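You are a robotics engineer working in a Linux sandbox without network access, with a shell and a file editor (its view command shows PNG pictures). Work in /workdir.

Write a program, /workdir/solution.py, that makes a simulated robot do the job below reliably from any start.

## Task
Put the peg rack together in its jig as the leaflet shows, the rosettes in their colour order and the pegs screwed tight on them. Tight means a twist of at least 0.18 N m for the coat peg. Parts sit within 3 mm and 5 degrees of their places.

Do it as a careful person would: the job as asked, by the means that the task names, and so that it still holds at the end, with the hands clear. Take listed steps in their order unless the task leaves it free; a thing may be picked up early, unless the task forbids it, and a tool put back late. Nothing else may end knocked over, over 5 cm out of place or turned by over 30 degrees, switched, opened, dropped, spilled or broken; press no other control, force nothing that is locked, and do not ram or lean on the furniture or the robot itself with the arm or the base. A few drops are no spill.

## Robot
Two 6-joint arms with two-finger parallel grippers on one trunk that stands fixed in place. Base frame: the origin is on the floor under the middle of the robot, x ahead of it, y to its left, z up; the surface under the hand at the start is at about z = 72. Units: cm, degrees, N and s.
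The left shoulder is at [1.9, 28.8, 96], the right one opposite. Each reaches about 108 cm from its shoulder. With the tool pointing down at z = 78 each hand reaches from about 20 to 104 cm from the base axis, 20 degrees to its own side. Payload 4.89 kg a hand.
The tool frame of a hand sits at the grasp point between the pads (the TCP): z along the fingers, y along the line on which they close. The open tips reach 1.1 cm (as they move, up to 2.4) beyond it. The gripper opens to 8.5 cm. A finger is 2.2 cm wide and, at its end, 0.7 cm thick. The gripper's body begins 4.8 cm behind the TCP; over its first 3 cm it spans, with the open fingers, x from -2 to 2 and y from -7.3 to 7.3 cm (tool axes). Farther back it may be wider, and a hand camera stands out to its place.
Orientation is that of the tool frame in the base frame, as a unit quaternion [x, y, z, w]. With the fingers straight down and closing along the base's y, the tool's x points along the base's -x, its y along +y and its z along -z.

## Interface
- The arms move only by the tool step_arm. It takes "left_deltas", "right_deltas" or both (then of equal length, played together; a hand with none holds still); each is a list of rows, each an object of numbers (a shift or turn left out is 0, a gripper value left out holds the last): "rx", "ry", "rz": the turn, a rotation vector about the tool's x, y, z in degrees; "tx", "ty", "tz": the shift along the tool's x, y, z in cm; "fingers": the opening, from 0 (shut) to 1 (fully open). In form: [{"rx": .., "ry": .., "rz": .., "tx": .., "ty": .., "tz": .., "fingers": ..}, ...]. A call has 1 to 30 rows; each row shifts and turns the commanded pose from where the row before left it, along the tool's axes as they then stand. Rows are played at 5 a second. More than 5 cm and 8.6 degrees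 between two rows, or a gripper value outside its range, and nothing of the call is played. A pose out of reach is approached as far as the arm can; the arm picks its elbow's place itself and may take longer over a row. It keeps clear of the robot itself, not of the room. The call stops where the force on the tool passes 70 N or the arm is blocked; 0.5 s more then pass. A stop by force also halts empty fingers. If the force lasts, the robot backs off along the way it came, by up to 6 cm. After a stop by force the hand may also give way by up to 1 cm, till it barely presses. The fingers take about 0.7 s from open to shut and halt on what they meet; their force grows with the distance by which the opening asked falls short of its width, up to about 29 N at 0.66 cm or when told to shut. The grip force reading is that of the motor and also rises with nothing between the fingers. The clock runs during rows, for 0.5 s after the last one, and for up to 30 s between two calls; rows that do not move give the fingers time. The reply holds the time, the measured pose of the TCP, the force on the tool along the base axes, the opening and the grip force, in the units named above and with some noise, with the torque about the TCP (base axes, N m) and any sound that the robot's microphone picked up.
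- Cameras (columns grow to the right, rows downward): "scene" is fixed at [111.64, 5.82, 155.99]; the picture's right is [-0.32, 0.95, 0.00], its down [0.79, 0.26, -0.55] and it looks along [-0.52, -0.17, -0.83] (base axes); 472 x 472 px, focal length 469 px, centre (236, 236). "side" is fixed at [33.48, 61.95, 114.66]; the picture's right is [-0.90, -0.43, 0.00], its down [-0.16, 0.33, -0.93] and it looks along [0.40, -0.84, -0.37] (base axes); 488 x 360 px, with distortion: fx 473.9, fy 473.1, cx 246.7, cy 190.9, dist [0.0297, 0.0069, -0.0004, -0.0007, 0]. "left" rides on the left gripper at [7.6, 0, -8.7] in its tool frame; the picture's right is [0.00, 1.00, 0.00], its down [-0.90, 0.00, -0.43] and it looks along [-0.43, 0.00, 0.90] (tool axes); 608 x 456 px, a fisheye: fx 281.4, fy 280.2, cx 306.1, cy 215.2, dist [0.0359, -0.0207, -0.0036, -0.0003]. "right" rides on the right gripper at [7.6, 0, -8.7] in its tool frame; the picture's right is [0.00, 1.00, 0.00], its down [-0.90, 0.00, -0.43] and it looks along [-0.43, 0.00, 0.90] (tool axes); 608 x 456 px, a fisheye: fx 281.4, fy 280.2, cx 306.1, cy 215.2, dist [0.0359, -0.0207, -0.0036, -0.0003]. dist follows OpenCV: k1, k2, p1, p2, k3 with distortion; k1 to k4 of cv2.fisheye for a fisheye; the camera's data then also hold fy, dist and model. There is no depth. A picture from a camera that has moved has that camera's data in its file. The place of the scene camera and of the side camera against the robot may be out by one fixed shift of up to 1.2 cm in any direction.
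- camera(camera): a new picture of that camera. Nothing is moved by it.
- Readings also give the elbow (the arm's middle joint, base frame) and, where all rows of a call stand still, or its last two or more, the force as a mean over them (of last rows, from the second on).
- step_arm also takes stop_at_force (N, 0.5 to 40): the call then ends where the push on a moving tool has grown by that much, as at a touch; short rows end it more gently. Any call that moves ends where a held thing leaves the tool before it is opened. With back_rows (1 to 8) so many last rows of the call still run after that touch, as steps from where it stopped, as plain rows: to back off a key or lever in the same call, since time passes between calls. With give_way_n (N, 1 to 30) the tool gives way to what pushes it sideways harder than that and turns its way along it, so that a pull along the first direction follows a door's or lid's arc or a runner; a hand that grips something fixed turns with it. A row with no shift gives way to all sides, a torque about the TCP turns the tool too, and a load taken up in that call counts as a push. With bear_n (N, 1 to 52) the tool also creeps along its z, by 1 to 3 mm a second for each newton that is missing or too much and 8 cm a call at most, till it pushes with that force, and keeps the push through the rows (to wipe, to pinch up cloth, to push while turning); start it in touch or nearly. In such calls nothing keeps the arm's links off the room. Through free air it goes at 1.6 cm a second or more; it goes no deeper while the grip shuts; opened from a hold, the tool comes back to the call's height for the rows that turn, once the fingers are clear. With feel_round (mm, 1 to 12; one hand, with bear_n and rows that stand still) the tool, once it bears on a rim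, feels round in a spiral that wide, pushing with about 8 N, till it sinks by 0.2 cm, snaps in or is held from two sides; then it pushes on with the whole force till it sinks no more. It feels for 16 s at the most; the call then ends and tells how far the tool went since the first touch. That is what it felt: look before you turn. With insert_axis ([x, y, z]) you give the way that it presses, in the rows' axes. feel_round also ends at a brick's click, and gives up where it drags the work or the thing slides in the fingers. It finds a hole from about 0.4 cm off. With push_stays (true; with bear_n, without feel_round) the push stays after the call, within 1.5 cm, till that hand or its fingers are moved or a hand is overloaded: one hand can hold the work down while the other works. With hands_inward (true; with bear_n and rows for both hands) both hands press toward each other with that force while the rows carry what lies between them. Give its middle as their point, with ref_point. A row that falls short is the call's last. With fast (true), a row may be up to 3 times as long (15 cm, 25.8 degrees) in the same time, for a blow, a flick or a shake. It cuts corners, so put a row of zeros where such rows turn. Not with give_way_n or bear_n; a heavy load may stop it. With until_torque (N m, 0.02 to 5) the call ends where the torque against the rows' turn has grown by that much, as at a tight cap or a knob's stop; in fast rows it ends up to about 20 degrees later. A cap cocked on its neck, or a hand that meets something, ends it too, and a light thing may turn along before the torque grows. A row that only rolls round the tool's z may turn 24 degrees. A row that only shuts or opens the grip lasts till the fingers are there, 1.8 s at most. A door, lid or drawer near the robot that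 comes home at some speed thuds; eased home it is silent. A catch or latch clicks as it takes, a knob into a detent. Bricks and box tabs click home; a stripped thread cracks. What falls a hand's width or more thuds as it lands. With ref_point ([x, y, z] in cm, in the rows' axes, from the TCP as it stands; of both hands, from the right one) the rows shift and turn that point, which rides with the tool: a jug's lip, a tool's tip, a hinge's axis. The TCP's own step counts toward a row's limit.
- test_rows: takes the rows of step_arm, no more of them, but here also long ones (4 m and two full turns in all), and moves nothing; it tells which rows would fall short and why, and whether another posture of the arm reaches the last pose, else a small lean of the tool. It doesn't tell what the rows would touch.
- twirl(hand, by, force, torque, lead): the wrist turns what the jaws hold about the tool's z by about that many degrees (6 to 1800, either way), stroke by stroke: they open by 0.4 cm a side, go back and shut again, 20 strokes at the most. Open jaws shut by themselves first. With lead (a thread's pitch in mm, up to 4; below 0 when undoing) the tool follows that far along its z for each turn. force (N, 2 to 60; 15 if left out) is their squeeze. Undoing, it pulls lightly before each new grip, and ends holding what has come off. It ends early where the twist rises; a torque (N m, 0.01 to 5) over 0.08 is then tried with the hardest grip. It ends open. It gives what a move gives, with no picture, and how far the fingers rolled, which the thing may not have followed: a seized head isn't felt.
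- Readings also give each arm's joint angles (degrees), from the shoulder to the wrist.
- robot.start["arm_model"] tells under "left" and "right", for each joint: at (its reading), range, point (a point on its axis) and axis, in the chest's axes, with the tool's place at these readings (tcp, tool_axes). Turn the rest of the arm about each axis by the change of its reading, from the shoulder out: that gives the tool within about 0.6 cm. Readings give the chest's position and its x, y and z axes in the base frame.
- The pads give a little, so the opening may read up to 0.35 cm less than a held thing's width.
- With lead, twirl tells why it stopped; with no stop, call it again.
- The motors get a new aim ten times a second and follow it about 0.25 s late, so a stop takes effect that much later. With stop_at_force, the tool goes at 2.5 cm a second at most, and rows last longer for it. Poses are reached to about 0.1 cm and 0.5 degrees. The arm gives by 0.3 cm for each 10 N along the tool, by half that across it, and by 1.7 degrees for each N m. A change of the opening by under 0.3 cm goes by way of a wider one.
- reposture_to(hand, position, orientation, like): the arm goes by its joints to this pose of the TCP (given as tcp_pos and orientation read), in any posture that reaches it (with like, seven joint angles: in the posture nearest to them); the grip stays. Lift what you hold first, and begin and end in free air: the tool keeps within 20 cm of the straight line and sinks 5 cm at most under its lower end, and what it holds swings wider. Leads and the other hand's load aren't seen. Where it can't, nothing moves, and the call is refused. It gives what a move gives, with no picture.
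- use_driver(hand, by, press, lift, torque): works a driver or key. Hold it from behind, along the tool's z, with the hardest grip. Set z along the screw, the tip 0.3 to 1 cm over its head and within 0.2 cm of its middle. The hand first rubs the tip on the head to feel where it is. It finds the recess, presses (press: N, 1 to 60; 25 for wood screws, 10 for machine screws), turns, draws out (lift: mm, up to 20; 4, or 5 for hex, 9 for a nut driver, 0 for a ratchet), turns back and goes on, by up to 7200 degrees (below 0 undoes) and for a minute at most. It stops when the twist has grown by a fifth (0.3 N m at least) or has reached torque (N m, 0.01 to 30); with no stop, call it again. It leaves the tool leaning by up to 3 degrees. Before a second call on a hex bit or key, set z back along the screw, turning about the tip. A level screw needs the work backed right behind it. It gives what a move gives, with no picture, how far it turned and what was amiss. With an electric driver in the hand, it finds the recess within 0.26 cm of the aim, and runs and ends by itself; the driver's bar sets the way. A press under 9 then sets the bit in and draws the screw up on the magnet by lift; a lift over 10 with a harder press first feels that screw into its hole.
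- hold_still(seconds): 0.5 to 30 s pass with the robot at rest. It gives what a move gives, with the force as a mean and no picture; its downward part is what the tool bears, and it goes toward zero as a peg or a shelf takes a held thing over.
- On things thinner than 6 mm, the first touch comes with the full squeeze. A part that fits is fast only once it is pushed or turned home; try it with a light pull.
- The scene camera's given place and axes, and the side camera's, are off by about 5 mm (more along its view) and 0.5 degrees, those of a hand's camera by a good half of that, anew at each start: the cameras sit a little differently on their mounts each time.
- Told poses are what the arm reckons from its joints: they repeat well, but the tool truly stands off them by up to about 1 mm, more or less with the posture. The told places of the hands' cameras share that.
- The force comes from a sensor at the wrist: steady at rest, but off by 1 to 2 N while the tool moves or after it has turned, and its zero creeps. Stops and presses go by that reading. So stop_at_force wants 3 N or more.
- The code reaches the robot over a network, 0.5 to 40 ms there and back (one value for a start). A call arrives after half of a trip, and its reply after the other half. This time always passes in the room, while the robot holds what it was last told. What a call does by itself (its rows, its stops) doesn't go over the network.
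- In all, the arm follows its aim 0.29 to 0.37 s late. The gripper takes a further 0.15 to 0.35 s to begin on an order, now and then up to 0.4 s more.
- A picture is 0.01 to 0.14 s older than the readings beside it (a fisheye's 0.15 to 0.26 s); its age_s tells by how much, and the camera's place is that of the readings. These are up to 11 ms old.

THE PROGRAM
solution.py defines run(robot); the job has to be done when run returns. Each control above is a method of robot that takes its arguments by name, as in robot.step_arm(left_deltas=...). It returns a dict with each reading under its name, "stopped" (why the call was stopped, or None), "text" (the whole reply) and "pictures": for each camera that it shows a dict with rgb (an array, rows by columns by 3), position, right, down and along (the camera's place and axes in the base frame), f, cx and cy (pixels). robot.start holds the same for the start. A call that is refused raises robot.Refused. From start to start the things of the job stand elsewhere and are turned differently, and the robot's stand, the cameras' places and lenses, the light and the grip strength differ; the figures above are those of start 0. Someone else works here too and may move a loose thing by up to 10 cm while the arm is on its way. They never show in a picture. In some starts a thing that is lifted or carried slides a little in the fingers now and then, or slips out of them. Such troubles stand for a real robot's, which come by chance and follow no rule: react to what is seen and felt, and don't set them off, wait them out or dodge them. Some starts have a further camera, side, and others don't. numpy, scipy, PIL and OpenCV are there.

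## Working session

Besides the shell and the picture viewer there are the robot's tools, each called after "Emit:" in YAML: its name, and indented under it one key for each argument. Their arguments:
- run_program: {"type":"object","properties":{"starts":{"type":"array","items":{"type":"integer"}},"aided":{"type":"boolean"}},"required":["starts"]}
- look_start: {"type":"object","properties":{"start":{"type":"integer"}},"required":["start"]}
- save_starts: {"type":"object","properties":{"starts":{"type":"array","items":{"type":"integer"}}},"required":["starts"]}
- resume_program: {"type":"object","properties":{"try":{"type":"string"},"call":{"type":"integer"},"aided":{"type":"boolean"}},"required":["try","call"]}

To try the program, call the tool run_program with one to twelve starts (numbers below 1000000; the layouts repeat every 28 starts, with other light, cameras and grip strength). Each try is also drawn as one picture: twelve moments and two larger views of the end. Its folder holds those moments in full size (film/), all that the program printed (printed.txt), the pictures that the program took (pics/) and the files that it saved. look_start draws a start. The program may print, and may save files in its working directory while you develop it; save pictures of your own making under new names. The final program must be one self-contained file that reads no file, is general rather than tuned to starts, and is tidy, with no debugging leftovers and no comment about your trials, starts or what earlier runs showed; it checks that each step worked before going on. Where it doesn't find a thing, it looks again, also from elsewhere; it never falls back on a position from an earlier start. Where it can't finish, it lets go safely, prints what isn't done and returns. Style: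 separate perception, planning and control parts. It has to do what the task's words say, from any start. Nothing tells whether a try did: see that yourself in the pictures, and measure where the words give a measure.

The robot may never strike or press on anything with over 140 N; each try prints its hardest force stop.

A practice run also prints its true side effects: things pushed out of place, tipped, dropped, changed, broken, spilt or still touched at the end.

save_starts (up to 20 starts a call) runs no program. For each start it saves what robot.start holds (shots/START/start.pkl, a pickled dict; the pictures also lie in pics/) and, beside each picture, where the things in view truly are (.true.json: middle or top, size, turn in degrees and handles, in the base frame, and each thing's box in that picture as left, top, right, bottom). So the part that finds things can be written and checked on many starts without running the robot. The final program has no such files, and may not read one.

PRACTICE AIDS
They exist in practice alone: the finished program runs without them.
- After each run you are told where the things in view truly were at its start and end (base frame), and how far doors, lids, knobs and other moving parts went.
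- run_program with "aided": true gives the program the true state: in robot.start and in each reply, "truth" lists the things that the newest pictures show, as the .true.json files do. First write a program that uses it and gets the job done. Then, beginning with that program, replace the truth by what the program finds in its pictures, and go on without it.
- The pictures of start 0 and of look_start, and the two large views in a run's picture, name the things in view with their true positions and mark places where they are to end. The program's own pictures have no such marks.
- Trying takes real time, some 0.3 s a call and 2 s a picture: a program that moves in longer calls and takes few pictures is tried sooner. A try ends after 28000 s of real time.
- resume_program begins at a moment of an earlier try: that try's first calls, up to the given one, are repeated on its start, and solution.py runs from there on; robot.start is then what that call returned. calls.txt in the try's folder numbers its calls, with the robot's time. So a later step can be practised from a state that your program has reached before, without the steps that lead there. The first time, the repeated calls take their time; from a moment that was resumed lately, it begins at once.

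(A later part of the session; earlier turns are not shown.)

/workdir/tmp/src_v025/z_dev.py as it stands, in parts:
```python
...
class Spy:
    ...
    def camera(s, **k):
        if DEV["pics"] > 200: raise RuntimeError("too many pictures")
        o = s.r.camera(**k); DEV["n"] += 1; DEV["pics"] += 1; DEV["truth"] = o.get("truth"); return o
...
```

View /workdir/tmp/o.png

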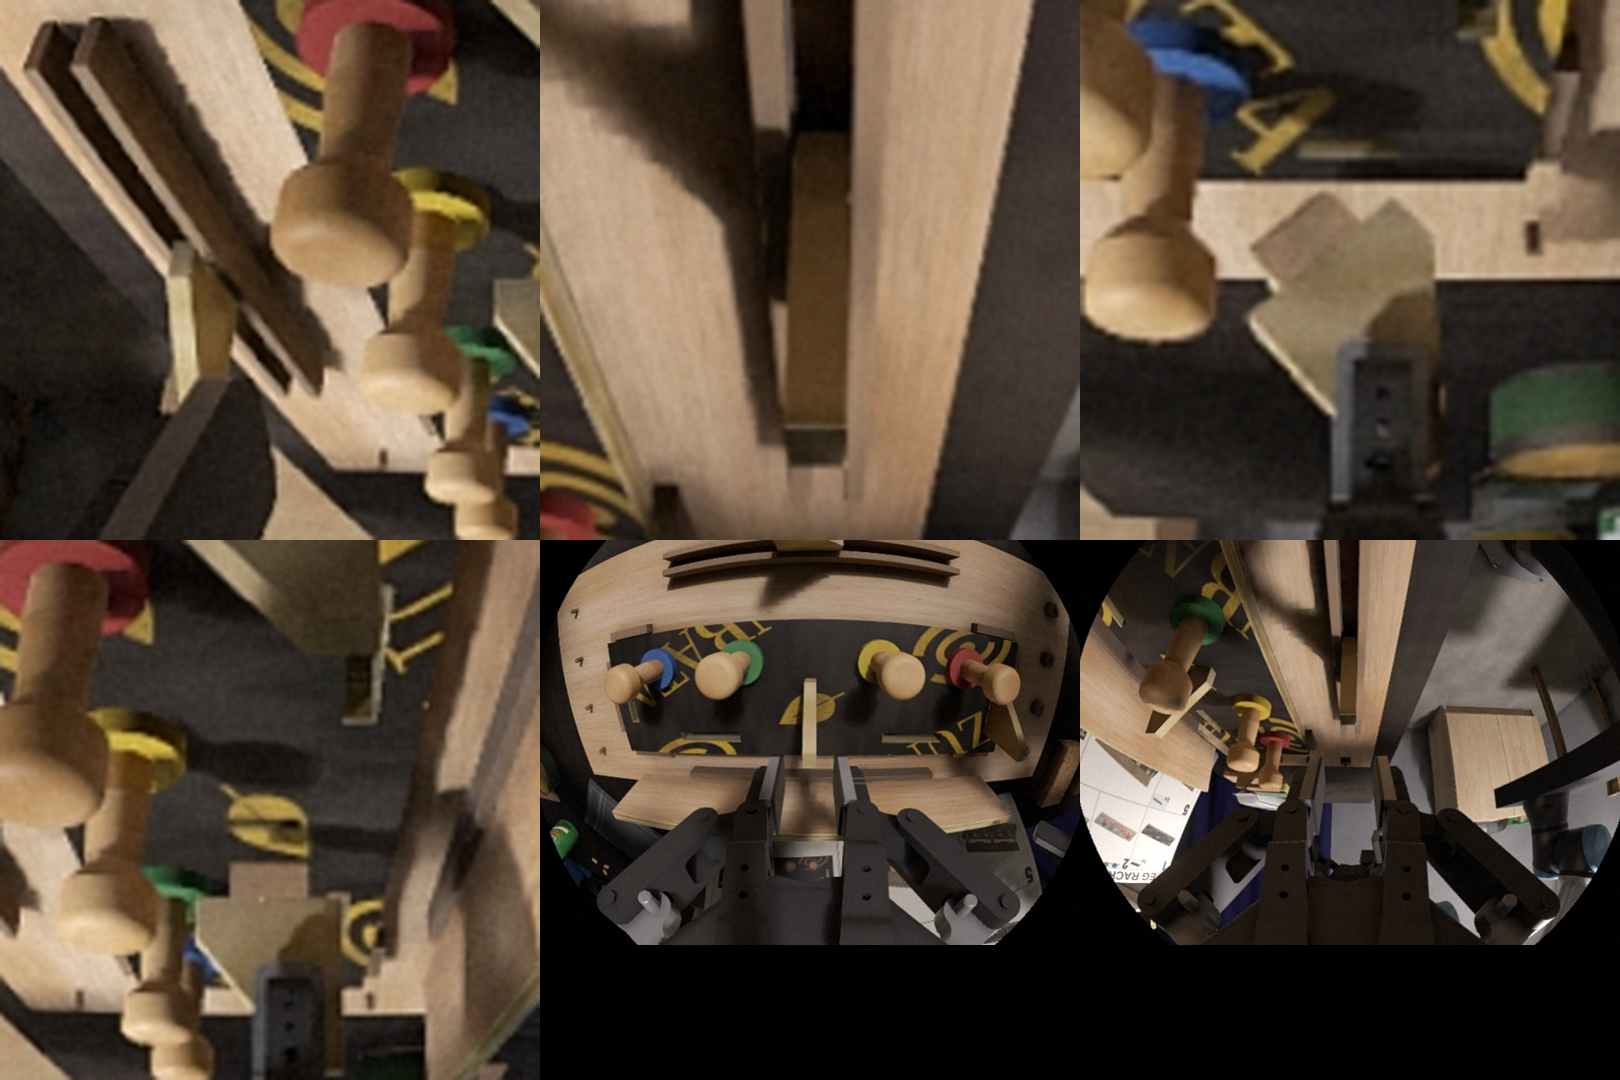

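```bash
cd /workdir && cp solution.py tmp/solution_v026.py && rm -rf tmp/src_v026 && cp -r src tmp/src_v026; cat src/d_plan.py; cat src/z_dev.py
```

```text
# ======================================================================================
# Planning: what the arms reach, which grip to use, and which way to go
# ======================================================================================

SIDES = {"left": 1, "right": -1}
HOVER = 5.5  # how far over a part the hand stops to look at it


class Chain:
    """The joints of one arm."""

    def __init__(self, model, chest):
        self.real = np.linalg.norm(model["axis"], axis=1) > 0.5
        self.points = apply(chest, np.array(model["point"])[self.real])
        self.axes = unit(np.array(model["axis"])[self.real] @ chest[:3, :3].T)
        self.rest = np.array(model["at"])[self.real]
        self.low, self.high = np.array(model["range"])[self.real].T
        self.tool = chest @ pose_of(model["tcp"], model["tool_axes"])
        self.roll_sign = np.sign(self.axes[-1] @ self.tool[:3, 2])

    def forward(self, angles):
        """The tool's pose, and a point on each joint's axis with that axis."""
        pose, points, axes = shift(), [], []
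        for point, axis, angle in zip(self.points, self.axes, angles - self.rest):
            points.append(apply(pose, point))
            axes.append(pose[:3, :3] @ axis)
            pose = pose @ shift(*point) @ turn(axis, angle) @ shift(*-point)
        return pose @ self.tool, np.array(points), np.array(axes)

    def solve(self, goal):
        """The joint angles for a pose of the tool, in the starting posture, or None."""
        angles = self.rest.copy()
        for _ in range(16):
            pose, points, axes = self.forward(angles)
            across = pose[:3, :2]
            error = np.r_[goal[:3, 3] - pose[:3, 3], swing(pose[:3, 2], goal[:3, 2]) @ across]
            if np.abs(error).max() < 0.05:
                roll = turn_vector(inverse(pose) @ goal)[2]
                angles[-1] = wrapped(angles[-1] + self.roll_sign * roll)
                return angles
            sweeps = np.radians(np.cross(axes, pose[:3, 3] - points))
            rates = np.hstack([sweeps, axes @ across])[:-1]
            step = np.linalg.solve(rates @ rates.T + 1e-4 * np.eye(5), rates @ error)
            angles[:-1] += step * min(1, 20 / np.abs(step).max())
        return None

    def strain(self, angles):
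        """Zero for an easy posture, more near the joints' limits, and infinite at them."""
        if angles is None:
            return np.inf
        elbow, wrist = angles[2], angles[4]
        spare = min(np.min(angles - self.low), np.min(self.high - angles), elbow - 8,
                    abs(wrist) - 15, 165 - abs(wrist))
        return np.inf if spare < 8 else max(0.0, 25 - spare) / 8


def between(start, end, stride, roll=0.0):
    """Poses along the straight line to `end`, a row apart; `roll` says which way round to turn."""
    rest = turn_vector(inverse(start) @ end @ turn(Z, -roll))
    turning = np.hypot(np.hypot(*rest[:2]), rest[2] + roll)
    count = int(np.ceil(max(distance(start, end) / stride, turning / 8.2) - 1e-6))
    return [shift(*(end - start)[:3, 3] * share) @ start @ turn(rest, share) @ turn(Z, roll * share)
            for share in np.arange(1, count + 1) / max(count, 1)]


def backed_off(tool, by):
    """The tool drawn back upward in the plane of its pads."""
    return shift(*by * unit(Z - tool[2, 1] * tool[:3, 1])) @ tool


@lru_cache
def hand_skin(opening):
    """Points on the fingers, both as they are and closed on a part, and on the rest of the hand."""
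    solids = hand_solids(max(opening - FINGER_ROOM, 0))[:2] + hand_solids(opening)
    return (np.concatenate([solid.skin(0.6) for solid in solids[:4]]),
            np.concatenate([solid.skin(1.4) for solid in solids[4:]]))


def clearance(points, solids, enough=3.0):
    """The least gap between the points and the solids, counted up to `enough`."""
    least, low, high = enough, points.min(0), points.max(0)
    for solid in solids:
        middle, extent = solid.pose[:3, 3], np.abs(solid.pose[:3, :3]) @ solid.half + max(least, 0)
        if np.all((middle + extent > low) & (middle - extent < high)):
            near = (np.abs(points - middle) < extent).all(1)
            least = solid.gap(points[near]).min(initial=least)
    return least


def cheapest(options, surcharge, limit=np.inf):
    """The best of the (cost, option) pairs; the surcharge is only worked out where it matters."""
    best = (limit, None)
    for cost, option in sorted(options, key=lambda pair: pair[0]):
        if cost >= best[0]:
            break
        best = min(best, (cost + surcharge(option), option), key=lambda pair: pair[0])
    return best


def grip_at(point, spin, lean, depth):
    """The tool's pose with this point between the pads, `depth` beyond the TCP."""
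    return shift(*point) @ turn(Z, spin) @ turn(Y, lean) @ DOWN @ shift(z=-depth)


def edge_grips():
    """Ways to hold a bracket by its edges, across its whole width or across its tab."""
    found = []
    ways = itertools.product((0, 180), (0, 180), range(0, 136, 15), (0.15, 0.35, 0.8))
    for face, roll, lean, reach in ways:
        out, up = HALF_FINGER * np.cos(np.radians(lean)), HALF_FINGER * np.sin(np.radians(lean))
        spots = [(4.8, (0, abs(out) - reach, TAB - 0.25 + up)),
                 (2.6, (0, abs(out) - reach, TAB - 0.25 - up - max(out, 0)))]
        for width, spot in spots[:1 + (lean >= 30)]:
            grip = grip_at(spot, 90, lean, tip_reach(width))
            found.append((3 - reach, width, turn(Z, face) @ grip @ turn(Z, roll)))
    return found


def end_grips():
    """Ways to hold a lying bracket by its tab and its top."""
    return [(3.5 - reach, BRACKET.height,
             shift(1.2, 0, BRACKET.height / 2) @ turn(Z, side) @ turn(X, 90)
             @ grip_at((0, 0, 0), roll, 0, tip_reach(BRACKET.height) - reach))
            for side, roll, reach in itertools.product(range(0, 360, 15), (0, 180), (0.1, 0.35))]


def skew_grips(pose):
    """Ways to pick a fallen peg out of a narrow place, slantwise by its head or by its two ends."""
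    found = []
    ways = itertools.product(range(0, 360, 10), (0, 12, -12, 24, -24), (0.2, 0.6))
    for spin, lean, reach in ways:
        along = abs(grip_at((0, 0, 0), spin, lean, 0)[:3, 1] @ pose[:3, 2])
        if along < 0.72:
            cost, width, height = 4 + 2 * along, HEAD + 0.1, 4.75
        elif along > 0.88:
            diagonal = PEG.height * along + 2 * np.sqrt(max(1 - along ** 2, 0))
            cost, width, height = 12 - 8 * along, diagonal, PEG.height / 2
        else:
            continue
        tool = grip_at(apply(pose, height * Z), spin, lean, tip_reach(width) - reach)
        found += [(cost - reach + abs(aside), width, inverse(pose) @ tool @ shift(aside))
                  for aside in (0, 0.4, -0.4)]
    return found


def grips(shape, pose):
    """Ways to hold a part at this pose: cost, width, and the tool's pose on the part."""
    if shape is BRACKET:
        by_faces = [(cost + abs(lean) / 30, 2 * PLY, grip_at((x, 0, z), spin, lean, 1.2))
                    for cost, x, z in ((0, 0.8, 5.2), (2, -1.1, 3.6), (2, 1.2, 3.0))
                    for spin in (0, 180) for lean in range(-90, 136, 15)]
        return by_faces + edge_grips() + end_grips() * (tilt_of(pose) > 45)
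    if shape is SHELF:
        return [(abs(y) / 3, 2 * PLY, grip_at((0, y, 6.6), spin, lean, 1.0))
                for y in (0, 2.6, -2.6, 4, -4, 6, -6) for spin in (90, -90)
                for lean in range(-48, 49, 12)]
    if shape is ROSETTE:
        width, height, depths = 3.6, 0.4, (1.55, 2.05, 2.5)
    else:
        width, height, depths = HEAD, 4.65, (1.0, 1.3, 1.55, 1.8)
    if tilt_of(pose) < 8:
        depths = depths[:1] if shape is PEG else depths
        ways = itertools.product(range(0, 360, 15), (0, 20, -20, 35, -35), depths)
        return [(depth - depths[0] + abs(lean) / 30, width, grip_at(height * Z, spin, lean, depth))
                for spin, lean, depth in ways]
    top = np.degrees(np.arctan2(pose[2, 1], pose[2, 0]))  # the side of the part that faces up
    ways = [(askew != 0, top + askew + roll, lean)
            for askew, roll, lean in itertools.product((0, 25, -25), (0, 180), range(-80, 81, 10))]
    found = [(1.5 * askew + depth - depths[0], width, grip_at(height * Z, spin, lean, depth))
             for (askew, spin, lean), depth in itertools.product(ways, depths)]
    if shape is PEG:
        found += [(2.5 + askew, SHANK, grip_at((0, 0, 1.9), spin, lean, 1.7))
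                  for askew, spin, lean in ways if abs(lean) >= 70]
    return found


@dataclass
class Transfer:
    """One hand takes a part and brings it to a goal."""
    hand: str
    part: Part
    grip: np.ndarray  # the tool's pose in the part's frame
    width: float
    goal: np.ndarray
    final: bool  # whether the goal is the part's place, or a spot to take it up from anew


SET_DOWN_SPOTS = ([(1.5, y * side, 0) for y in (3, 9.5, 14.5) for side in (1, -1)]
                  + [(-8.5, y, PLATE_Z) for y in (0, 5, -5, 10, -10)]
                  + [(x, y, PLATE_Z) for x in (-8, 4) for y in (23.5, -24, -30)])
LAY_DOWN_SPOTS = ((-11.5, -18), (-11.5, 18), (-11.5, -22.5), (-11.5, 22))
LYING = {PEG: [(1.24, 83)], BRACKET: [(PLY, 90), (PLY, -90)]}  # the middle's height, and the tilt


class Planner:
    """Chooses hands, grips and ways by what is known of the bench. It moves nothing."""

    def __init__(self, chains, bench):
        self.chains, self.bench = chains, bench
        self.known = {}  # the risks worked out for the plan in hand
        self.failed = []  # poses of the tool at which a grip has failed

    def gaps(self, tool, opening, part):
        """How near the fingers come to the jig, and the hand's least gap apart from that."""
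        fingers, rest = (apply(tool, points) for points in hand_skin(round(opening, 1)))
        jig = moved(JIG, self.bench.rack)
        things = moved(PINS, self.bench.rack) + self.bench.things(but=[part])
        gap = min(clearance(fingers, things), clearance(rest, things + jig) - 0.2)
        return clearance(fingers, jig), gap

    def possible(self, hand, tool, opening, part):
        """Whether the tool can take this pose at all, with nothing to spare."""
        return (min(self.gaps(tool, opening, part)) > -0.15
                and self.chains[hand].solve(tool) is not None)

    def risk(self, hand, tool, opening, part=None):
        """The cost of a pose of the tool by reach and by nearness to things; infinite if barred."""
        over_jig, gap = self.gaps(tool, opening, part)
        if gap < 0.1 or over_jig < -0.1:
            return np.inf
        chain = self.chains[hand]
        angles = chain.solve(tool)
        strain = max(chain.strain(angles), chain.strain(chain.solve(shift(z=HOVER) @ tool)))
        if strain == np.inf or clearance(chain.forward(angles)[1][3:], self.bench.solids(), 9) < 9:
            return np.inf
        body = apply(inverse(self.bench.rack) @ tool, hand_skin(round(opening, 1))[1])
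        off_jig = body[np.abs(body[:, 1]) > PLATE[3] + 8, 2]  # where unknown things may stand
        return (strain + 2 * max(0.0, 1.5 - gap) ** 2 + 5 * (over_jig < 0.04)
                + 0.5 * max(0.0, TABLE_Z + 7 - off_jig.min(initial=np.inf)))

    def grip_risk(self, hand, tool, width, part):
        """The risk of having the fingers open round a part of this width."""
        key = (hand, part, round(width, 1), (np.round(tool, 2) + 0.0).tobytes())
            self.known[key] = self.risk(hand, tool, width + FINGER_ROOM, part)

    def effort(self, hand, tools):
        """The cost of leaning the tool, of turning it, and of reaching over to the other side."""
        rack, lean = self.bench.rack, np.degrees(np.arccos(np.clip(-tools[..., 2, 2], -1, 1)))
        return ((lean / 40) ** 2 + (1 + tools[..., :3, 0] @ rack[:3, 0]) / 3
                - SIDES[hand] * (tools[..., 1, 3] - rack[1, 3]) / 100)

    def options(self, shape, pose, goals, final):
        """Yields per hand and grip the poses in which a part may end up, with their least costs."""
        spins = [turn(Z, spin) for spin in (range(0, 360, 30) if shape.round else (0,))]
        onward = np.repeat([cost + distance(pose, goal) / 30 for cost, goal in goals], len(spins))
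        poses = np.array([goal @ spin for _, goal in goals for spin in spins])
        ways = grips(shape, pose)
        if shape is PEG and tilt_of(poses[0]) > 45:
            ways += skew_grips(pose)
        for (cost, width, grip), hand in itertools.product(ways, SIDES):
            taking = pose @ grip
            from_above, along_axis = taking[2, 2] < -0.34, grip[2, 2] < -0.9998
            if from_above and (along_axis or not (final and shape.round)):
                cost += 2 * sum(np.abs(taking - tool).max() < 0.3 for tool in self.failed)
                ends = poses @ turn(Z, shape.round * np.degrees(np.arctan2(grip[0, 1], grip[1, 1])))
                costs = cost + self.effort(hand, taking) + self.effort(hand, ends @ grip) + onward
                if shape is ROSETTE:  # rather kept as it was turned
                    costs += np.linalg.norm(ends[:, :3, 0] - pose[:3, 0], axis=1)
                yield costs, ends, hand, width, grip

    def best_transfer(self, part, pose, goals, final):
        """The cheapest transfer of a part from this pose to one of the (cost, goal) pairs."""
        best, leaving = (np.inf, None), shift(z=part.shape.drop)
        options = self.options(part.shape, pose, goals, final) if goals else ()
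        for costs, ends, hand, width, grip in sorted(options, key=lambda option: option[0].min()):
            if costs.min() >= best[0]:
                break
            cost, end = cheapest(
                zip(costs + self.grip_risk(hand, pose @ grip, width, part), ends),
                lambda end: self.grip_risk(hand, leaving @ end @ grip, width, part), best[0])
            if end is not None:
                best = (cost, Transfer(hand, part, grip, width, end, final))
        return best

    def transfer(self, parts, place):
        """The next transfer that brings one of the parts toward a place, or None.

        Where no grip serves for the whole way, the part is first stood on a free spot; one that
        lies too awkwardly even for that is first laid down elsewhere.
        """
        self.known = {}
        goals = {part: [(0, place)] for part in parts}
        choices = [self.best_transfer(part, part.pose, goals[part], True) for part in parts]
        for lying, acceptable in ((False, 5), (True, 14)):
            if min(cost for cost, _ in choices) <= acceptable:
                break
            for part in parts:
                onward = [(3 + self.best_transfer(part, spot, goals[part], not lying)[0], spot)
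                          for spot in self.free_spots(part, lying)]
                goals[part] = [(cost, spot) for cost, spot in onward if cost < np.inf]
                choices.append(self.best_transfer(part, part.pose, goals[part], False))
        self.cost = min(cost for cost, _ in choices)  # DEV
        return min(choices, key=lambda choice: choice[0])[1]

    def free_spots(self, part, lying=False):
        """Poses in which a part can be stood, or laid down, for the time being."""
        rack, shape = self.bench.rack, part.shape
        if lying:
            spots = [shift(x, y, PLATE_Z + height) @ turn(Z, yaw) @ turn(X, tilt)
                     @ shift(z=-shape.height / 2)
                     for x, y in LAY_DOWN_SPOTS for yaw in range(0, 360, 90)
                     for height, tilt in LYING.get(shape, ())]
        elif shape is SHELF:
            return [rack @ shift(SHELF_GROOVE_X, 0, PLATE_Z)]
        elif shape is BRACKET:
            spots = [shift(BRACKET_GROOVE_X, y, PLATE_Z) @ turn(Z, yaw)
                     for y in (0, 9, -9) for yaw in (90, -90)]
        else:
            spots = [shift(*spot) for spot in SET_DOWN_SPOTS]
        things = moved(PINS, rack) + self.bench.things(but=[part])
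        return [rack @ s for s in spots if clearance(apply(rack @ s, shape.skin), things) > 1.0]

    def refuge(self, hand, part, grip, width):
        """The tool's pose for standing a held part on a free spot nearby, or None."""
        def surcharge(tool):
            leaving = (hand, shift(z=part.shape.drop) @ tool, width + FINGER_ROOM, part)
            return min(self.risk(*leaving), 6) if self.possible(*leaving) else np.inf

        spins = range(0, 360, 45) if part.shape.round else (0,)
        tools = [spot @ turn(Z, spin) @ grip for spot in self.free_spots(part) for spin in spins]
        now = part.pose @ grip
        return cheapest([(distance(now, tool) / 30 + angle_of(inverse(now) @ tool) / 90, tool)
                         for tool in tools], surcharge)[1]

    def route(self, hand, start, end, opening, load=None, stride=4.0):
        """The poses of the lowest way to `end` on which the hand and its load keep clear."""
        chain = self.chains[hand]
        points = np.concatenate(hand_skin(round(opening, 1)))
        if load:
            points = np.vstack([points, apply(inverse(start) @ load.pose, load.shape.skin)])
        solids = self.bench.solids(but=[load])
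        first, last = chain.solve(start), chain.solve(end)
        if last is None:
            raise Trouble(f"the {hand} hand does not reach that far")
        roll = 0.0 if first is None else chain.roll_sign * (last[-1] - first[-1])
        for height in min(start[2, 3], end[2, 3]) + np.arange(0, 30, 1.0):
            up, over = (shift(z=max(0.0, height - pose[2, 3])) @ pose for pose in (start, end))
            if all(clearance(apply(pose, points), solids, 1.2) >= 1.2
                   for pose in between(up, over, 1.5, roll)):
                return (between(start, up, stride) + between(up, over, stride, roll)
                        + between(over, end, stride / 2))
        raise Trouble(f"there is no clear way for the {hand} hand")

    def viewpoint(self, hand, x, y, z, yaw=0.0, pitch=0.0):
        """A pose to look from, given in the rack's frame; drawn toward the robot if need be."""
        pose = self.bench.rack @ shift(x, y, z) @ turn(Z, yaw) @ turn(Y, -pitch) @ DOWN
        homeward = unit((self.chains[hand].points[0] - pose[:3, 3]) * (1, 1, 0))
        for back in range(0, 60, 3):
            if self.risk(hand, shift(*back * homeward) @ pose, FULL_OPENING) < 1.0:
                return shift(*back * homeward) @ pose
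        raise Trouble(f"the {hand} hand finds no place to look from")

    def standby(self, hand, tools, x=-11.0):
        """Where an idle hand is clear of the other hand at these poses, and faces the last one."""
        side, tools = SIDES[hand], [inverse(self.bench.rack) @ tool for tool in tools]
        taken = max(side * apply(tool, -back * Z)[1] for tool in tools for back in (0, 25))
        y = side * max(taken + 18, 0)
        facing = np.degrees(np.arctan2(tools[-1][1, 3] - y, tools[-1][0, 3] - x))
        return self.viewpoint(hand, x, y, 12, facing, 36)

    def lookout(self, hand, tool, width, part):
        """From where the idle hand best sees a part that the other hand holds."""
        solids = self.bench.solids(but=[part]) + moved(hand_solids(width), tool)

        def merit(pose):
            eye = apply(pose, HAND_CAMERA)
            points, _ = outline(part.shape, part.pose, eye)
            hidden = np.any([solid.hides(eye, points) for solid in solids], 0).mean()
            return abs(unit(eye - tool[:3, 3]) @ tool[:3, 1]) - hidden

        x = apply(inverse(self.bench.rack), tool[:3, 3])[0]
        poses = [self.standby(hand, [tool], max(x - back, PLATE[0])) for back in (0, 5, 12)]
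        return max(poses, key=merit)


# ---- development hooks ----
import pickle, time, traceback
np.set_printoptions(precision=2, suppress=True, linewidth=250)
DEV = dict(clock=0, n=0, pics=0, truth=None, log=[], t0=time.process_time(), out=[])
def six(T): return np.r_[T[:3, 3], turn_vector(T)]
def _near(part):
    T = [t for t in (DEV["truth"] or []) if part.shape.name in t["name"] and (part.shape is not SHELF or "rack" in t["name"]) and (part.shape is not ROSETTE or part.colour in t["name"])]
    return min(T, key=lambda t: np.linalg.norm(t["centre"] - part.middle), default=None)
def note(*a, quiet=False, view=None, job=None):
    if quiet: return
    txt = " ".join(str(round(float(x), 2)) if isinstance(x, (float, np.floating)) else str(x) for x in a).replace("array", "")
    if a[0] in ("held", "relook", "placed") and a[1].pose is not None:
        t = _near(a[1])
        back = [t for t in DEV["truth"] or [] if t["name"] == "rack back"]
        off = (back[0]["centre"] - DEV["log"][-1]["rack"][:3, 3]) if back else 0
        if t: txt += f" | true-believed {t['centre'] - a[1].middle - off} tilt {t['tilt']}"
    DEV["out"].append(f"[{DEV['n']} p{DEV['pics']} {DEV['clock']:.0f}s] " + txt)
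    if job is not None:
        DEV["log"].append(dict(tag=a[0], n=DEV["n"], pic=DEV["pics"], truth=DEV["truth"], rack=job.bench.rack,
            parts=[(p.shape.name, p.colour, p.pose, p.fitted) for p in job.bench.parts],
            arms={h: (m.pose, m.width, m.mount, m.drift, m.grip if m.load else None) for h, m in job.arms.items()},
            view=view and dict(lens={k: v for k, v in view.lens.items() if k != "rgb"}, png=cv2.imencode(".png", view.lens["rgb"])[1], pose=view.pose, wood=view.wood, blockers=[(s.pose, s.half, s.rounding) for s in view.blockers])))
class Spy:
    def __init__(s, r): s.r = r; s.start = r.start; s.Refused = r.Refused
    def step_arm(s, **k):
        o = s.r.step_arm(**k); DEV["n"] += 1; DEV["clock"] = o["clock"]
        extra = [l for l in o["text"].split("\n") if l and not l.startswith(("left", "right", "chest", "clock")) and "as much as was asked" not in l]
        if extra: note("reply", " | ".join(l[:150].split("; the commanded")[0] for l in extra))
        return o
    def camera(s, **k):
        if DEV["pics"] > 200: raise RuntimeError("too many pictures")
        o = s.r.camera(**k); DEV["n"] += 1; DEV["pics"] += 1; DEV["truth"] = o.get("truth"); return o
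_run = run
def run(robot):
    try: _run(Spy(robot))
    except Exception: traceback.print_exc(limit=-2, file=__import__("sys").stdout)
    print("MB", __import__("resource").getrusage(0).ru_maxrss // 1024, "cpu", round(time.process_time() - DEV["t0"]), "clock", DEV["clock"], "pics", DEV["pics"])
    open("notes.txt", "w").write("\n".join(DEV["out"]) + "\n")
    pickle.dump(DEV["log"], open("log.pkl", "wb"))
```

```bash
cd /workdir && cat src/b_view.py; grep -n "BRACKET\|HOVER" src/a_model.py
```

```text
# ======================================================================================
# Perception: pictures, and fitting outlines to the edges in them
# ======================================================================================

def sample(image, pixels):
    """The image's values at these pixels, given as (..., 2)."""
    flat = np.clip(pixels, -9, 9999).astype(np.float32).reshape(-1, 2)
    padded = np.resize(flat, (-(-len(flat) // 1024), 1024, 2))
    values = cv2.remap(image, padded, None, cv2.INTER_LINEAR, borderMode=cv2.BORDER_REPLICATE)
    values = values.reshape(-1, *image.shape[2:])[:len(flat)]
    return values.reshape(*pixels.shape[:-1], *image.shape[2:])


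def ramp(values, zero, one):
    return np.clip((values - zero) / (one - zero), 0, 1)


def blur(image, width):
    return cv2.GaussianBlur(np.float32(image), (0, 0), width)


class View:
    """A picture with its lens, its camera's pose, and the solids known to be in front of it."""

    def __init__(self, picture):
        self.lens = picture
        self.rgb = np.asarray(picture["rgb"], np.uint8)
        self.pose = pose_of(picture["position"], [picture[k] for k in ("right", "down", "along")])
        self.blockers = []
        self.wood = np.zeros(3, np.float32)
        self._likeness = {}

    def project(self, points):
        x, y, z = np.moveaxis((points - self.pose[:3, 3]) @ self.pose[:3, :3], -1, 0)
        lens, aside = self.lens, np.hypot(x, y) + 1e-9
        angle = np.minimum(np.arctan2(aside, z), 1.4)
        if lens.get("model") == "fisheye":
            radius = angle * np.polyval([*lens["dist"][::-1], 1], angle ** 2)
        else:
            k1, k2 = lens.get("dist", (0, 0))[:2]
            radius = np.tan(angle) * np.polyval([k2, k1, 1], np.minimum(np.tan(angle), 1) ** 2)
        return np.stack([lens["cx"] + lens["f"] * x * radius / aside,
                         lens["cy"] + lens.get("fy", lens["f"]) * y * radius / aside], -1)

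    def shows(self, points, solids=()):
        """Whether each point is in the picture with nothing known in front of it."""
        eye, pixels = self.pose[:3, 3], self.project(points)
        seen = ((pixels > 4) & (pixels < np.array(self.rgb.shape[1::-1]) - 5)).all(-1)
        seen &= unit(points - eye) @ self.pose[:3, 2] > np.cos(1.03)
        for solid in (*self.blockers, *solids):
            seen[seen] = ~solid.hides(eye, points[seen])
        return seen

    @cached_property
    def tones(self):
        """Per pixel, as logarithms: brightness, redness and yellowness."""
        r, g, b = np.moveaxis(np.log(blur(self.rgb, 0.7) + 6), -1, 0)
        return np.dstack([(r + g) / 2, r - g, g - b - 1.05 * (r - g)])

    @cached_property
    def edges(self):
        """Per pixel, the products xx, xy and yy of the gradients, about one on a clear edge."""
        r, g, b = np.moveaxis(blur(self.rgb, 0.8) + 30, -1, 0)
        levels = np.dstack([(r + g) / 2, np.log(r / g), np.log(g / b)])
        gx, gy = (cv2.Scharr(levels, -1, *order, scale=1 / 32) for order in ((1, 0), (0, 1)))
        for gradient in (gx, gy):
            gradient[..., 0] /= blur(levels[..., 0], 4)
        products = np.dstack([(gx * gx).sum(2), (gx * gy).sum(2), (gy * gy).sum(2)])
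        strength = np.sqrt(products[..., 0] + products[..., 2])
        strongest = blur(cv2.dilate(strength, np.ones((7, 7))), 1)
        return products / (strongest[..., None] + 0.015) ** 2

    def likeness(self, colour):
        """Per pixel, from 0 to 1, how well it has this colour, judged against the jig's wood."""
        if colour not in self._likeness:
            self._likeness = dict(list(self._likeness.items())[-1:])
            self._likeness[colour] = COLOURS[colour](*np.moveaxis(self.tones - self.wood, -1, 0))
        return self._likeness[colour]


COLOURS = {
    "wood": lambda light, red, yellow: ramp(yellow + red + 0.11 * light, -0.14, -0.07),
    "dark": lambda light, red, yellow: ramp(yellow + red + 0.11 * light, -0.07, -0.14),
    "paper": lambda light, red, yellow: ramp(light, -1.0, -0.5) * ramp(yellow + red, 0, -0.08),
    "peg": lambda light, red, yellow: (ramp(yellow + 0.33 * red + 0.04 * light, 0.025, 0.06)
                                       * ramp(yellow - 0.2 * red, 0.2, 0.12) * ramp(red, 0.5, 0.4)),
    "ply": lambda light, red, yellow: (ramp(yellow + 0.04 * light, 0.03, 0.07)
                                       * ramp(yellow - 0.7 * red, 0.3, 0.22)),
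    "yellow": lambda light, red, yellow: ramp(yellow, 0.2, 0.35) * ramp(red, -0.3, -0.15),
    "red": lambda light, red, yellow: ramp(red, 0.2, 0.4) * ramp(yellow, -0.2, -0.4),
    "green": lambda light, red, yellow: ramp(red, -0.2, -0.35) * ramp(yellow, 0.25, 0.45),
    "blue": lambda light, red, yellow: ramp(yellow + red, -0.25, -0.4) * ramp(red, -0.1, -0.2),
}

STEP = 0.5
OFFSETS = np.arange(-48, 48 + STEP, STEP)  # pixels across an outline at which edges are sought


def along_loop(loop, spacing):
    """Evenly spaced points round a closed line, and its direction at each."""
    steps = np.roll(loop, -1, 0) - loop
    lengths = np.linalg.norm(steps, axis=1)
    ends = np.cumsum(lengths)
    marks = np.arange(spacing / 2, ends[-1], spacing)
    side = np.searchsorted(ends, marks)
    tangents = unit(steps[side])
    return loop[side] + tangents * (marks - ends[side] + lengths[side])[:, None], tangents


def rim(rectangle, z, spacing):
    x0, x1, y0, y1 = rectangle
    return along_loop(np.array([(x0, y0, z), (x1, y0, z), (x1, y1, z), (x0, y1, z)]), spacing)


def outline(shape, pose, eye):
    """Points round the shape's outline as the eye sees it, anticlockwise, and their tangents."""
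    ahead = unit(pose[:3, 3] - eye)
    across = turn(swing(-Z, ahead))[:3, :2]

    def flatten(points):
        return (points - eye) @ across / ((points - eye) @ ahead)[:, None]

    pieces = [apply(pose, piece) for piece in shape.pieces]
    loops = [p[cv2.convexHull(np.float32(1000 * flatten(p)), returnPoints=False)[:, 0]]
             for p in pieces]
    spacing = sum(np.linalg.norm(loop - np.roll(loop, 1, 0), axis=1).sum() for loop in loops) / 120
    found = []
    for loop in loops:
        points, tangents = along_loop(loop, spacing)
        beside = flatten(points + 0.06 * unit(np.cross(points - eye, tangents)))
        free = np.ones(len(points), bool)
        for other in (flatten(other) for other in loops if other is not loop):
            side, toward = np.roll(other, -1, 0) - other, beside[:, None] - other
            free &= (side[:, 0] * toward[..., 1] < side[:, 1] * toward[..., 0]).any(1)
        found.append(np.hstack([points, tangents])[free])
    return np.hsplit(np.concatenate(found), 2)


def probe(view, points, tangents, colour, motions):
    """Looks across an outline for the edge of something of this colour.

    Returns how many pixels each of the small motions shifts each point outward, and per point
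    and offset the support for such an edge.
    """
    pixels = view.project(points)
    tx, ty = unit(view.project(points + 0.02 * tangents) - pixels).T
    outward = np.stack([-ty, tx], -1)
    slopes = [((view.project(apply(m, points)) - pixels) * outward).sum(1) for m in motions]
    track = pixels[:, None] + OFFSETS[:, None] * outward[:, None]
    xx, xy, yy = sample(view.edges, track).T
    crossing = np.abs(xx * ty * ty - 2 * xy * tx * ty + yy * tx * tx)
    strength = np.maximum(np.sqrt(crossing) - np.sqrt(np.abs(xx + yy - crossing)), 0).T
    like = uniform_filter1d(sample(view.likeness(colour), track), 5)
    inside, outside = np.roll(like, 5, 1), np.roll(like, -5, 1)
    return np.stack(slopes, 1), strength * (0.15 + 0.85 * inside) * (1 - 0.4 * outside)


def best_match(slopes, support, weight):
    """The likeliest amounts of the motions, in standard deviations, and each point's support."""
    rows, count = np.arange(len(support)), slopes.shape[1]

    def read(table, amounts):
        at = np.clip((amounts @ slopes.T - OFFSETS[0]) / STEP, 0, len(OFFSETS) - 1.01)
        low = at.astype(int)
        return table[rows, low] * (low + 1 - at) + table[rows, low + 1] * (at - low)

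    def best(table, amounts, keep):
        merit = weight * read(table, amounts).sum(1) - 0.5 * (amounts ** 2).sum(1)
        return amounts[np.argsort(-merit)[:keep]]

    def widened(width, order=0):
        gain = np.hypot(1, width) / STEP ** order
        return gain * gaussian_filter1d(support, width / STEP, order=order, mode="constant")

    width = np.clip(np.median(np.linalg.norm(slopes, axis=1)) / 4, 1, 4)
    amounts = best(widened(width), np.random.default_rng(0).normal(size=(1000, count)), 10)
    amounts = np.vstack([amounts, np.zeros(count)])
    for width in np.geomspace(width, 0.7, 4):
        level, pull = widened(width), widened(width, 1)
        for _ in range(4):
            grip = weight * read(level, amounts) / (width ** 2 + 0.5)
            stiffness = (slopes.T * grip[:, None]) @ slopes + np.eye(count)
            force = weight * read(pull, amounts) @ slopes - amounts
            amounts = amounts + np.linalg.solve(stiffness, force[..., None])[..., 0]
    amounts = best(support, amounts, 1)
    return amounts[0], read(support, amounts)[0]
198:BRACKET_TAB = (-1.3, 1.3, -PLY, PLY, 0, TAB)
199:BRACKET_FACE = ((-2.4, TAB), (2.4, TAB), (2.4, 7.2), (1.15, 7.2), (-2.4, 2.85))
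214:BRACKET = Shape(
215:    "bracket", [corners(*BRACKET_TAB),
216:                np.array([(x, y, z) for x, z in BRACKET_FACE for y in (-PLY, PLY)])],
217:    [box(*BRACKET_TAB), box(-2.4, 2.4, -PLY, PLY, TAB, 3.8), box(-1.4, 2.4, -PLY, PLY, 3.8, 5.5),
235:BRACKET_X, BRACKET_YS = 1.25, (18.0, 0.0, -18.0)
237:BRACKET_GROOVE_X, SHELF_GROOVE_X = -12.0, 9.8
243:          for x in (BRACKET_GROOVE_X, SHELF_GROOVE_X) for side in (1, -1)]
```

```bash
cd /workdir && cat > solution.py <<'EOF'
def run(robot):
    s = robot.start
    print({k: s[k] for k in ("clock","right_tcp_pos","right_orientation","right_grip_width","right_contact_force","left_tcp_pos")})
    for cam in ("left","right","scene"):
        o = robot.camera(camera=cam)
    print([(t["centre"], t.get("tilt"), t.get("turn")) for t in o.get("truth") or [] if "bracket" in t["name"]])
EOF
```

```text
(no output)
```

Emit:
resume_program:
  try: "026_start1013"
  call: 283
  aided: true

```text
start 1013: the program ran to its end; ended at 588 s after 3 calls; force stops 0; side effects: pr bracket1 is still touched; picture: runs/027_start1013/film.png
truly, at the start (base frame, cm): red rosette middle [74.5, 24.0, 74.3], turned -90.0 degrees; yellow rosette middle [62.5, 24.0, 74.3], turned -90.0 degrees; green rosette middle [80.5, 24.0, 74.3], turned -90.0 degrees; blue rosette middle [68.5, 24.0, 74.3], turned -90.0 degrees; shelf bracket middle [61.5, 6.0, 76.5], turned -90.0 degrees; shelf bracket middle [61.5, -3.0, 76.5], turned -90.0 degrees; shelf bracket middle [61.5, -12.0, 76.5], turned -90.0 degrees; rack shelf middle [83.3, -3.0, 77.1], turned -90.0 degrees; coat peg middle [59.7, -36.3, 74.8], turned -43.0 degrees; coat peg middle [67.0, -37.0, 73.5], turned 4.0 degrees; coat peg middle [80.6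, -28.6, 75.7], turned 87.0 degrees; coat peg middle [79.6, -34.2, 75.7], turned 108.0 degrees; sanding block middle [85.0, 36.5, 73.5], turned -2.0 degrees; small scrubbing brush middle [84.5, 44.3, 73.7], turned 2.0 degrees; sponge middle [84.5, 52.2, 73.6]; tin of wax middle [85.5, -53.0, 74.0], turned -90.0 degrees
truly, at the end (base frame, cm): red rosette middle [70.8, 10.5, 75.1], turned -90.0 degrees; yellow rosette middle [70.8, 2.5, 75.1], turned -91.0 degrees; green rosette middle [70.8, -8.5, 75.1], turned -91.0 degrees; blue rosette middle [70.8, -16.5, 75.1], turned -90.0 degrees; shelf bracket middle [74.8, 15.0, 76.9], turned 0.0 degrees; shelf bracket middle [61.5, -3.0, 80.0], turned -89.0 degrees; shelf bracket middle [74.7, -3.0, 76.9], turned 0.0 degrees; rack shelf middle [83.3, -3.0, 77.1], turned -90.0 degrees; coat peg middle [70.8, -8.5, 78.3], turned -59.0 degrees; coat peg middle [70.8, -16.5, 78.3], turned -158.0 degrees; coat peg middle [70.8, 10.5, 78.3], turned 41.0 degrees; coat peg middle [70.8, 2.5, 78.3], turned 94.0 degrees; rack jig middle [71.5, -3.0, 73.3], turned -90.0 degrees; rack back middle [73.6, -3.0, 74.7], turned -90.0 degrees; sanding block middle [85.0, 36.5, 73.5], turned -2.0 degrees; rack leaflet middle [97.7, 5.8, 86.2], turned -84.0 degrees
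{'clock': 587.6, 'right_tcp_pos': [61.55, -5.11, 82.44], 'right_orientation': [0.663, -0.656, -0.257, -0.252], 'right_grip_width': 0.92, 'right_contact_force': [-0.1, 0.2, -0.9], 'left_tcp_pos': [62.52, 15.23, 86.61]}
[([74.8, 15.0, 76.9], 0, None), ([61.5, -3.0, 80.0], 0, None), ([74.7, -3.0, 76.9], 0, None)]
```

```bash
cd /workdir && ./build.sh final >/dev/null; cat build.sh; cat tt.py; echo ----; cat t_held.py | head -50; echo ----; ls runs/026_start1013/pics | head -30 | tr '\n' ' '; cat runs/026_start1013/pics/003_left.json; sed -n 165,235p src/a_model.py
```

```text
#!/bin/bash
# build.sh dev|final
cd /workdir
if [ "$1" = final ]; then cat src/[a-y]_*.py | grep -v -e '^ *note(' -e '# DEV$' > solution.py; else cat src/[a-z]_*.py > solution.py; fi
python3 -c "import solution" && wc -l solution.py
# tt.py RUN name : true rack-frame place of things whenever it changes
exec(open('dev.py').read())
L=logof(sys.argv[1]); last=None
for e in L:
    if not e['truth'] or any(a[4] is not None for a in e['arms'].values()) or e['tag']!='look': continue
    for t in e['truth']:
        if any(p in t['name'] for p in sys.argv[2:]):
            c=apply(inverse(L[0]['rack']),t['centre']); seen=globals().setdefault('seen',[])
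            if not any(n==t['name'] and np.linalg.norm(c-q)<.25 for n,q in seen):
                seen.append((t['name'],c)); print(e['n'],t['name'].split()[-1],np.round(c,1),'y',t['yaw'],'t',t['tilt'],np.round(np.array(t['foot_top_z'])-74.7,1))
----
exec(open('dev.py').read())
def note(*a,**k): pass
rng=np.random.default_rng(0); import collections
R=collections.defaultdict(list)
for run in sorted(glob.glob('runs/021*')+glob.glob('runs/018*')):
    L=logof(run[5:]); n=collections.Counter()
    for e,f in zip(L,L[1:]):
        H=[h for h,a in e['arms'].items() if a[4] is not None]
        if not(H and e['view'] and f['view'] and f['n']==e['n']+1): continue
        tool,grip=e['arms'][H[0]][0],e['arms'][H[0]][4]
        nm=min([p for p in e['parts'] if p[2] is not None],key=lambda p:distance(p[2],tool@inverse(grip)))[0]
        n[nm]+=1
        if nm not in sys.argv[1:] or n[nm]!=(1 if nm=='shelf' else 1+len(R[nm])//6%3): continue
        b,v=entry(e); _,w=entry(f)
        p=min([p for p in b.parts if p.pose is not None],key=lambda p:distance(p.pose,tool@inverse(grip)))
        ref,s0=fit_held(p,tool,[v,w],b); pads=tool@shift(z=1.2)
        for k in range(6):
            d=np.array([rng.uniform(-.6,.6),0,rng.uniform(-.2,.8),0,rng.uniform(-1,1)*(4 if nm=='shelf' else 10),0])
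            p.pose=pads@inverse(nudge(d))@inverse(pads)@ref
            q,s=fit_held(p,tool,[v,w],b)
            R[nm].append(np.linalg.norm(apply(q,p.shape.skin)-apply(ref,p.shape.skin),axis=1).max())
for k,v in R.items(): print(k,len(v),np.percentile(v,[50,75,90,97,100]),'bad',np.mean(np.array(v)>.3))
----
000_left.json 000_left.png 000_right.json 000_right.png 000_scene.json 000_scene.png 000_side.json 000_side.png 003_left.json 003_left.png 004_right.json 004_right.png 006_left.json 006_left.png 007_right.json 007_right.png 010_left.json 010_left.png 011_right.json 011_right.png 013_left.json 013_left.png 014_right.json 014_right.png 017_left.json 017_left.png 018_right.json 018_right.png 027_left.json 027_left.png {"position": [57.13, 26.82, 100.38], "right": [-0.0009, 1.0, -0.0014], "down": [0.9033, 0.0014, 0.4291], "along": [0.4291, -0.0008, -0.9033], "f": 281.4, "cx": 306.1, "cy": 215.2, "fy": 280.2, "dist": [0.0359, -0.0207, -0.0036, -0.0003], "model": "fisheye", "age_s": 0.167}

def attitudes(axis, tilts, yaw_step):
    return [turn(Z, yaw) @ turn(axis, tilt) for tilt in tilts for yaw in range(0, 360, yaw_step)]


@dataclass(eq=False)
class Shape:
    """A kind of thing, standing upright on its origin."""
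    name: str
    pieces: list  # convex sets of corners, which make its outline
    solids: list  # its bulk
    core: list = ()  # balls (x, y, z, radius) inside it
    attitudes: list = ()  # the ways in which it may be found standing or lying
    round: bool = False
    drop: float = 0.0  # from how high it may be let go

    @cached_property
    def height(self):
        return max(piece[:, 2].max() for piece in self.pieces)

    @cached_property
    def skin(self):
        return np.concatenate([solid.skin(0.8) for solid in self.solids])

    def middle(self, pose):
        return apply(pose, (0, 0, self.height / 2))


PLY, TAB = 0.45, 1.4  # half the thickness of the plywood, and the depth of its tabs
HEAD, SHANK = 2.8, 1.75  # the widths of a peg
SHELF_BOXES = [(-PLY, PLY, -19.5, 19.5, TAB, 8.4), (-PLY, PLY, 6.4, 12.4, 0, TAB),
               (-PLY, PLY, -12.4, -6.4, 0, TAB)]
BRACKET_TAB = (-1.3, 1.3, -PLY, PLY, 0, TAB)
BRACKET_FACE = ((-2.4, TAB), (2.4, TAB), (2.4, 7.2), (1.15, 7.2), (-2.4, 2.85))
LEGS_SWAPPED = shift(2.4, 0, TAB) @ turn(unit(Z - X), 180) @ shift(-2.4, 0, -TAB)  # of a bracket
SHEET, SHEET_LEAN, SHEET_FOOT = (0, 0.3, -21, 21, 0, 29.7), 22, 0.73
SHEET_ROSETTES = np.array([(0, 8.05, 20.1), (0, 6.4, 19.7), (0, 4.2, 19.15), (0, 2.55, 18.7)])

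ROSETTE = Shape(
    "rosette", [turned((0, 1.8), (0.8, 1.8))], [drum(1.8, 0, 0.8)],
    core=[(*point, 0.4) for point in turned((0.4, 1.25))[::4]],
    attitudes=[shift()] + attitudes(X, (20, 45, 80), 30), round=True, drop=0.5)
PEG = Shape(
    "peg", [turned((0, 0.9), (3.4, 0.82)), turned((3.4, 0.82), (4.1, 1.4), (5.2, 1.4), (5.6, 1.2))],
    [drum(0.9, 0, 3.7), drum(1.4, 3.7, 5.6)],
    core=[(0, 0, z, 0.85) for z in (0.85, 1.5, 2.2, 2.9, 3.6, 4.75)]
    + [(*point, 0.6) for point in turned((4.6, 0.8))[::4]],
    attitudes=[shift(), turn(X, 180)] + attitudes(X, (65, 83, 97, 115), 20), round=True)
BRACKET = Shape(
    "bracket", [corners(*BRACKET_TAB),
                np.array([(x, y, z) for x, z in BRACKET_FACE for y in (-PLY, PLY)])],
    [box(*BRACKET_TAB), box(-2.4, 2.4, -PLY, PLY, TAB, 3.8), box(-1.4, 2.4, -PLY, PLY, 3.8, 5.5),
     box(0.1, 2.4, -PLY, PLY, 5.5, 7.2)],
    core=[(x, 0, z, PLY) for z, xs in ((PLY, (-0.8, 0.8)), (2.4, (-1.9, -0.6, 0.7, 1.9)),
                                       (3.5, (-1.3, 0.3, 1.9)), (4.6, (-0.4, 0.8, 1.9)),
                                       (5.7, (0.6, 1.9)), (6.7, (1.7,))) for x in xs],
    attitudes=attitudes(X, (0, 60, 90, -60, -90), 15) + attitudes(Y, (90, -40, -129), 15)
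    + [flat @ turn(Z, prop) for flat in attitudes(X, (90, -90), 15) for prop in (28, -28)],
    drop=0.6)
SHELF = Shape("shelf", [corners(*b) for b in SHELF_BOXES], [box(*b) for b in SHELF_BOXES],
              core=[(0, y, z, PLY) for y in (-11.9, -6.9, 6.9, 11.9) for z in (PLY, 2, 4)])
LEAFLET = Shape("leaflet", [corners(*SHEET)], [box(0, 3, -21.3, 21.3, -0.8, 30)])

# The rack's frame lies in the middle of the back's upper face: x toward the shelf, z up.
TABLE_GUESS = 72.0
TABLE_Z, PLATE_Z = -2.7, -1.8
BACK = (-6.0, 6.0, -20.0, 20.0)
PLATE = (-15.5, 11.5, -32.0, 32.0)
STUD_X, STUD_YS, STUD_TOP = -2.8, (13.5, 5.5, -5.5, -13.5), 1.8
BRACKET_X, BRACKET_YS = 1.25, (18.0, 0.0, -18.0)
```

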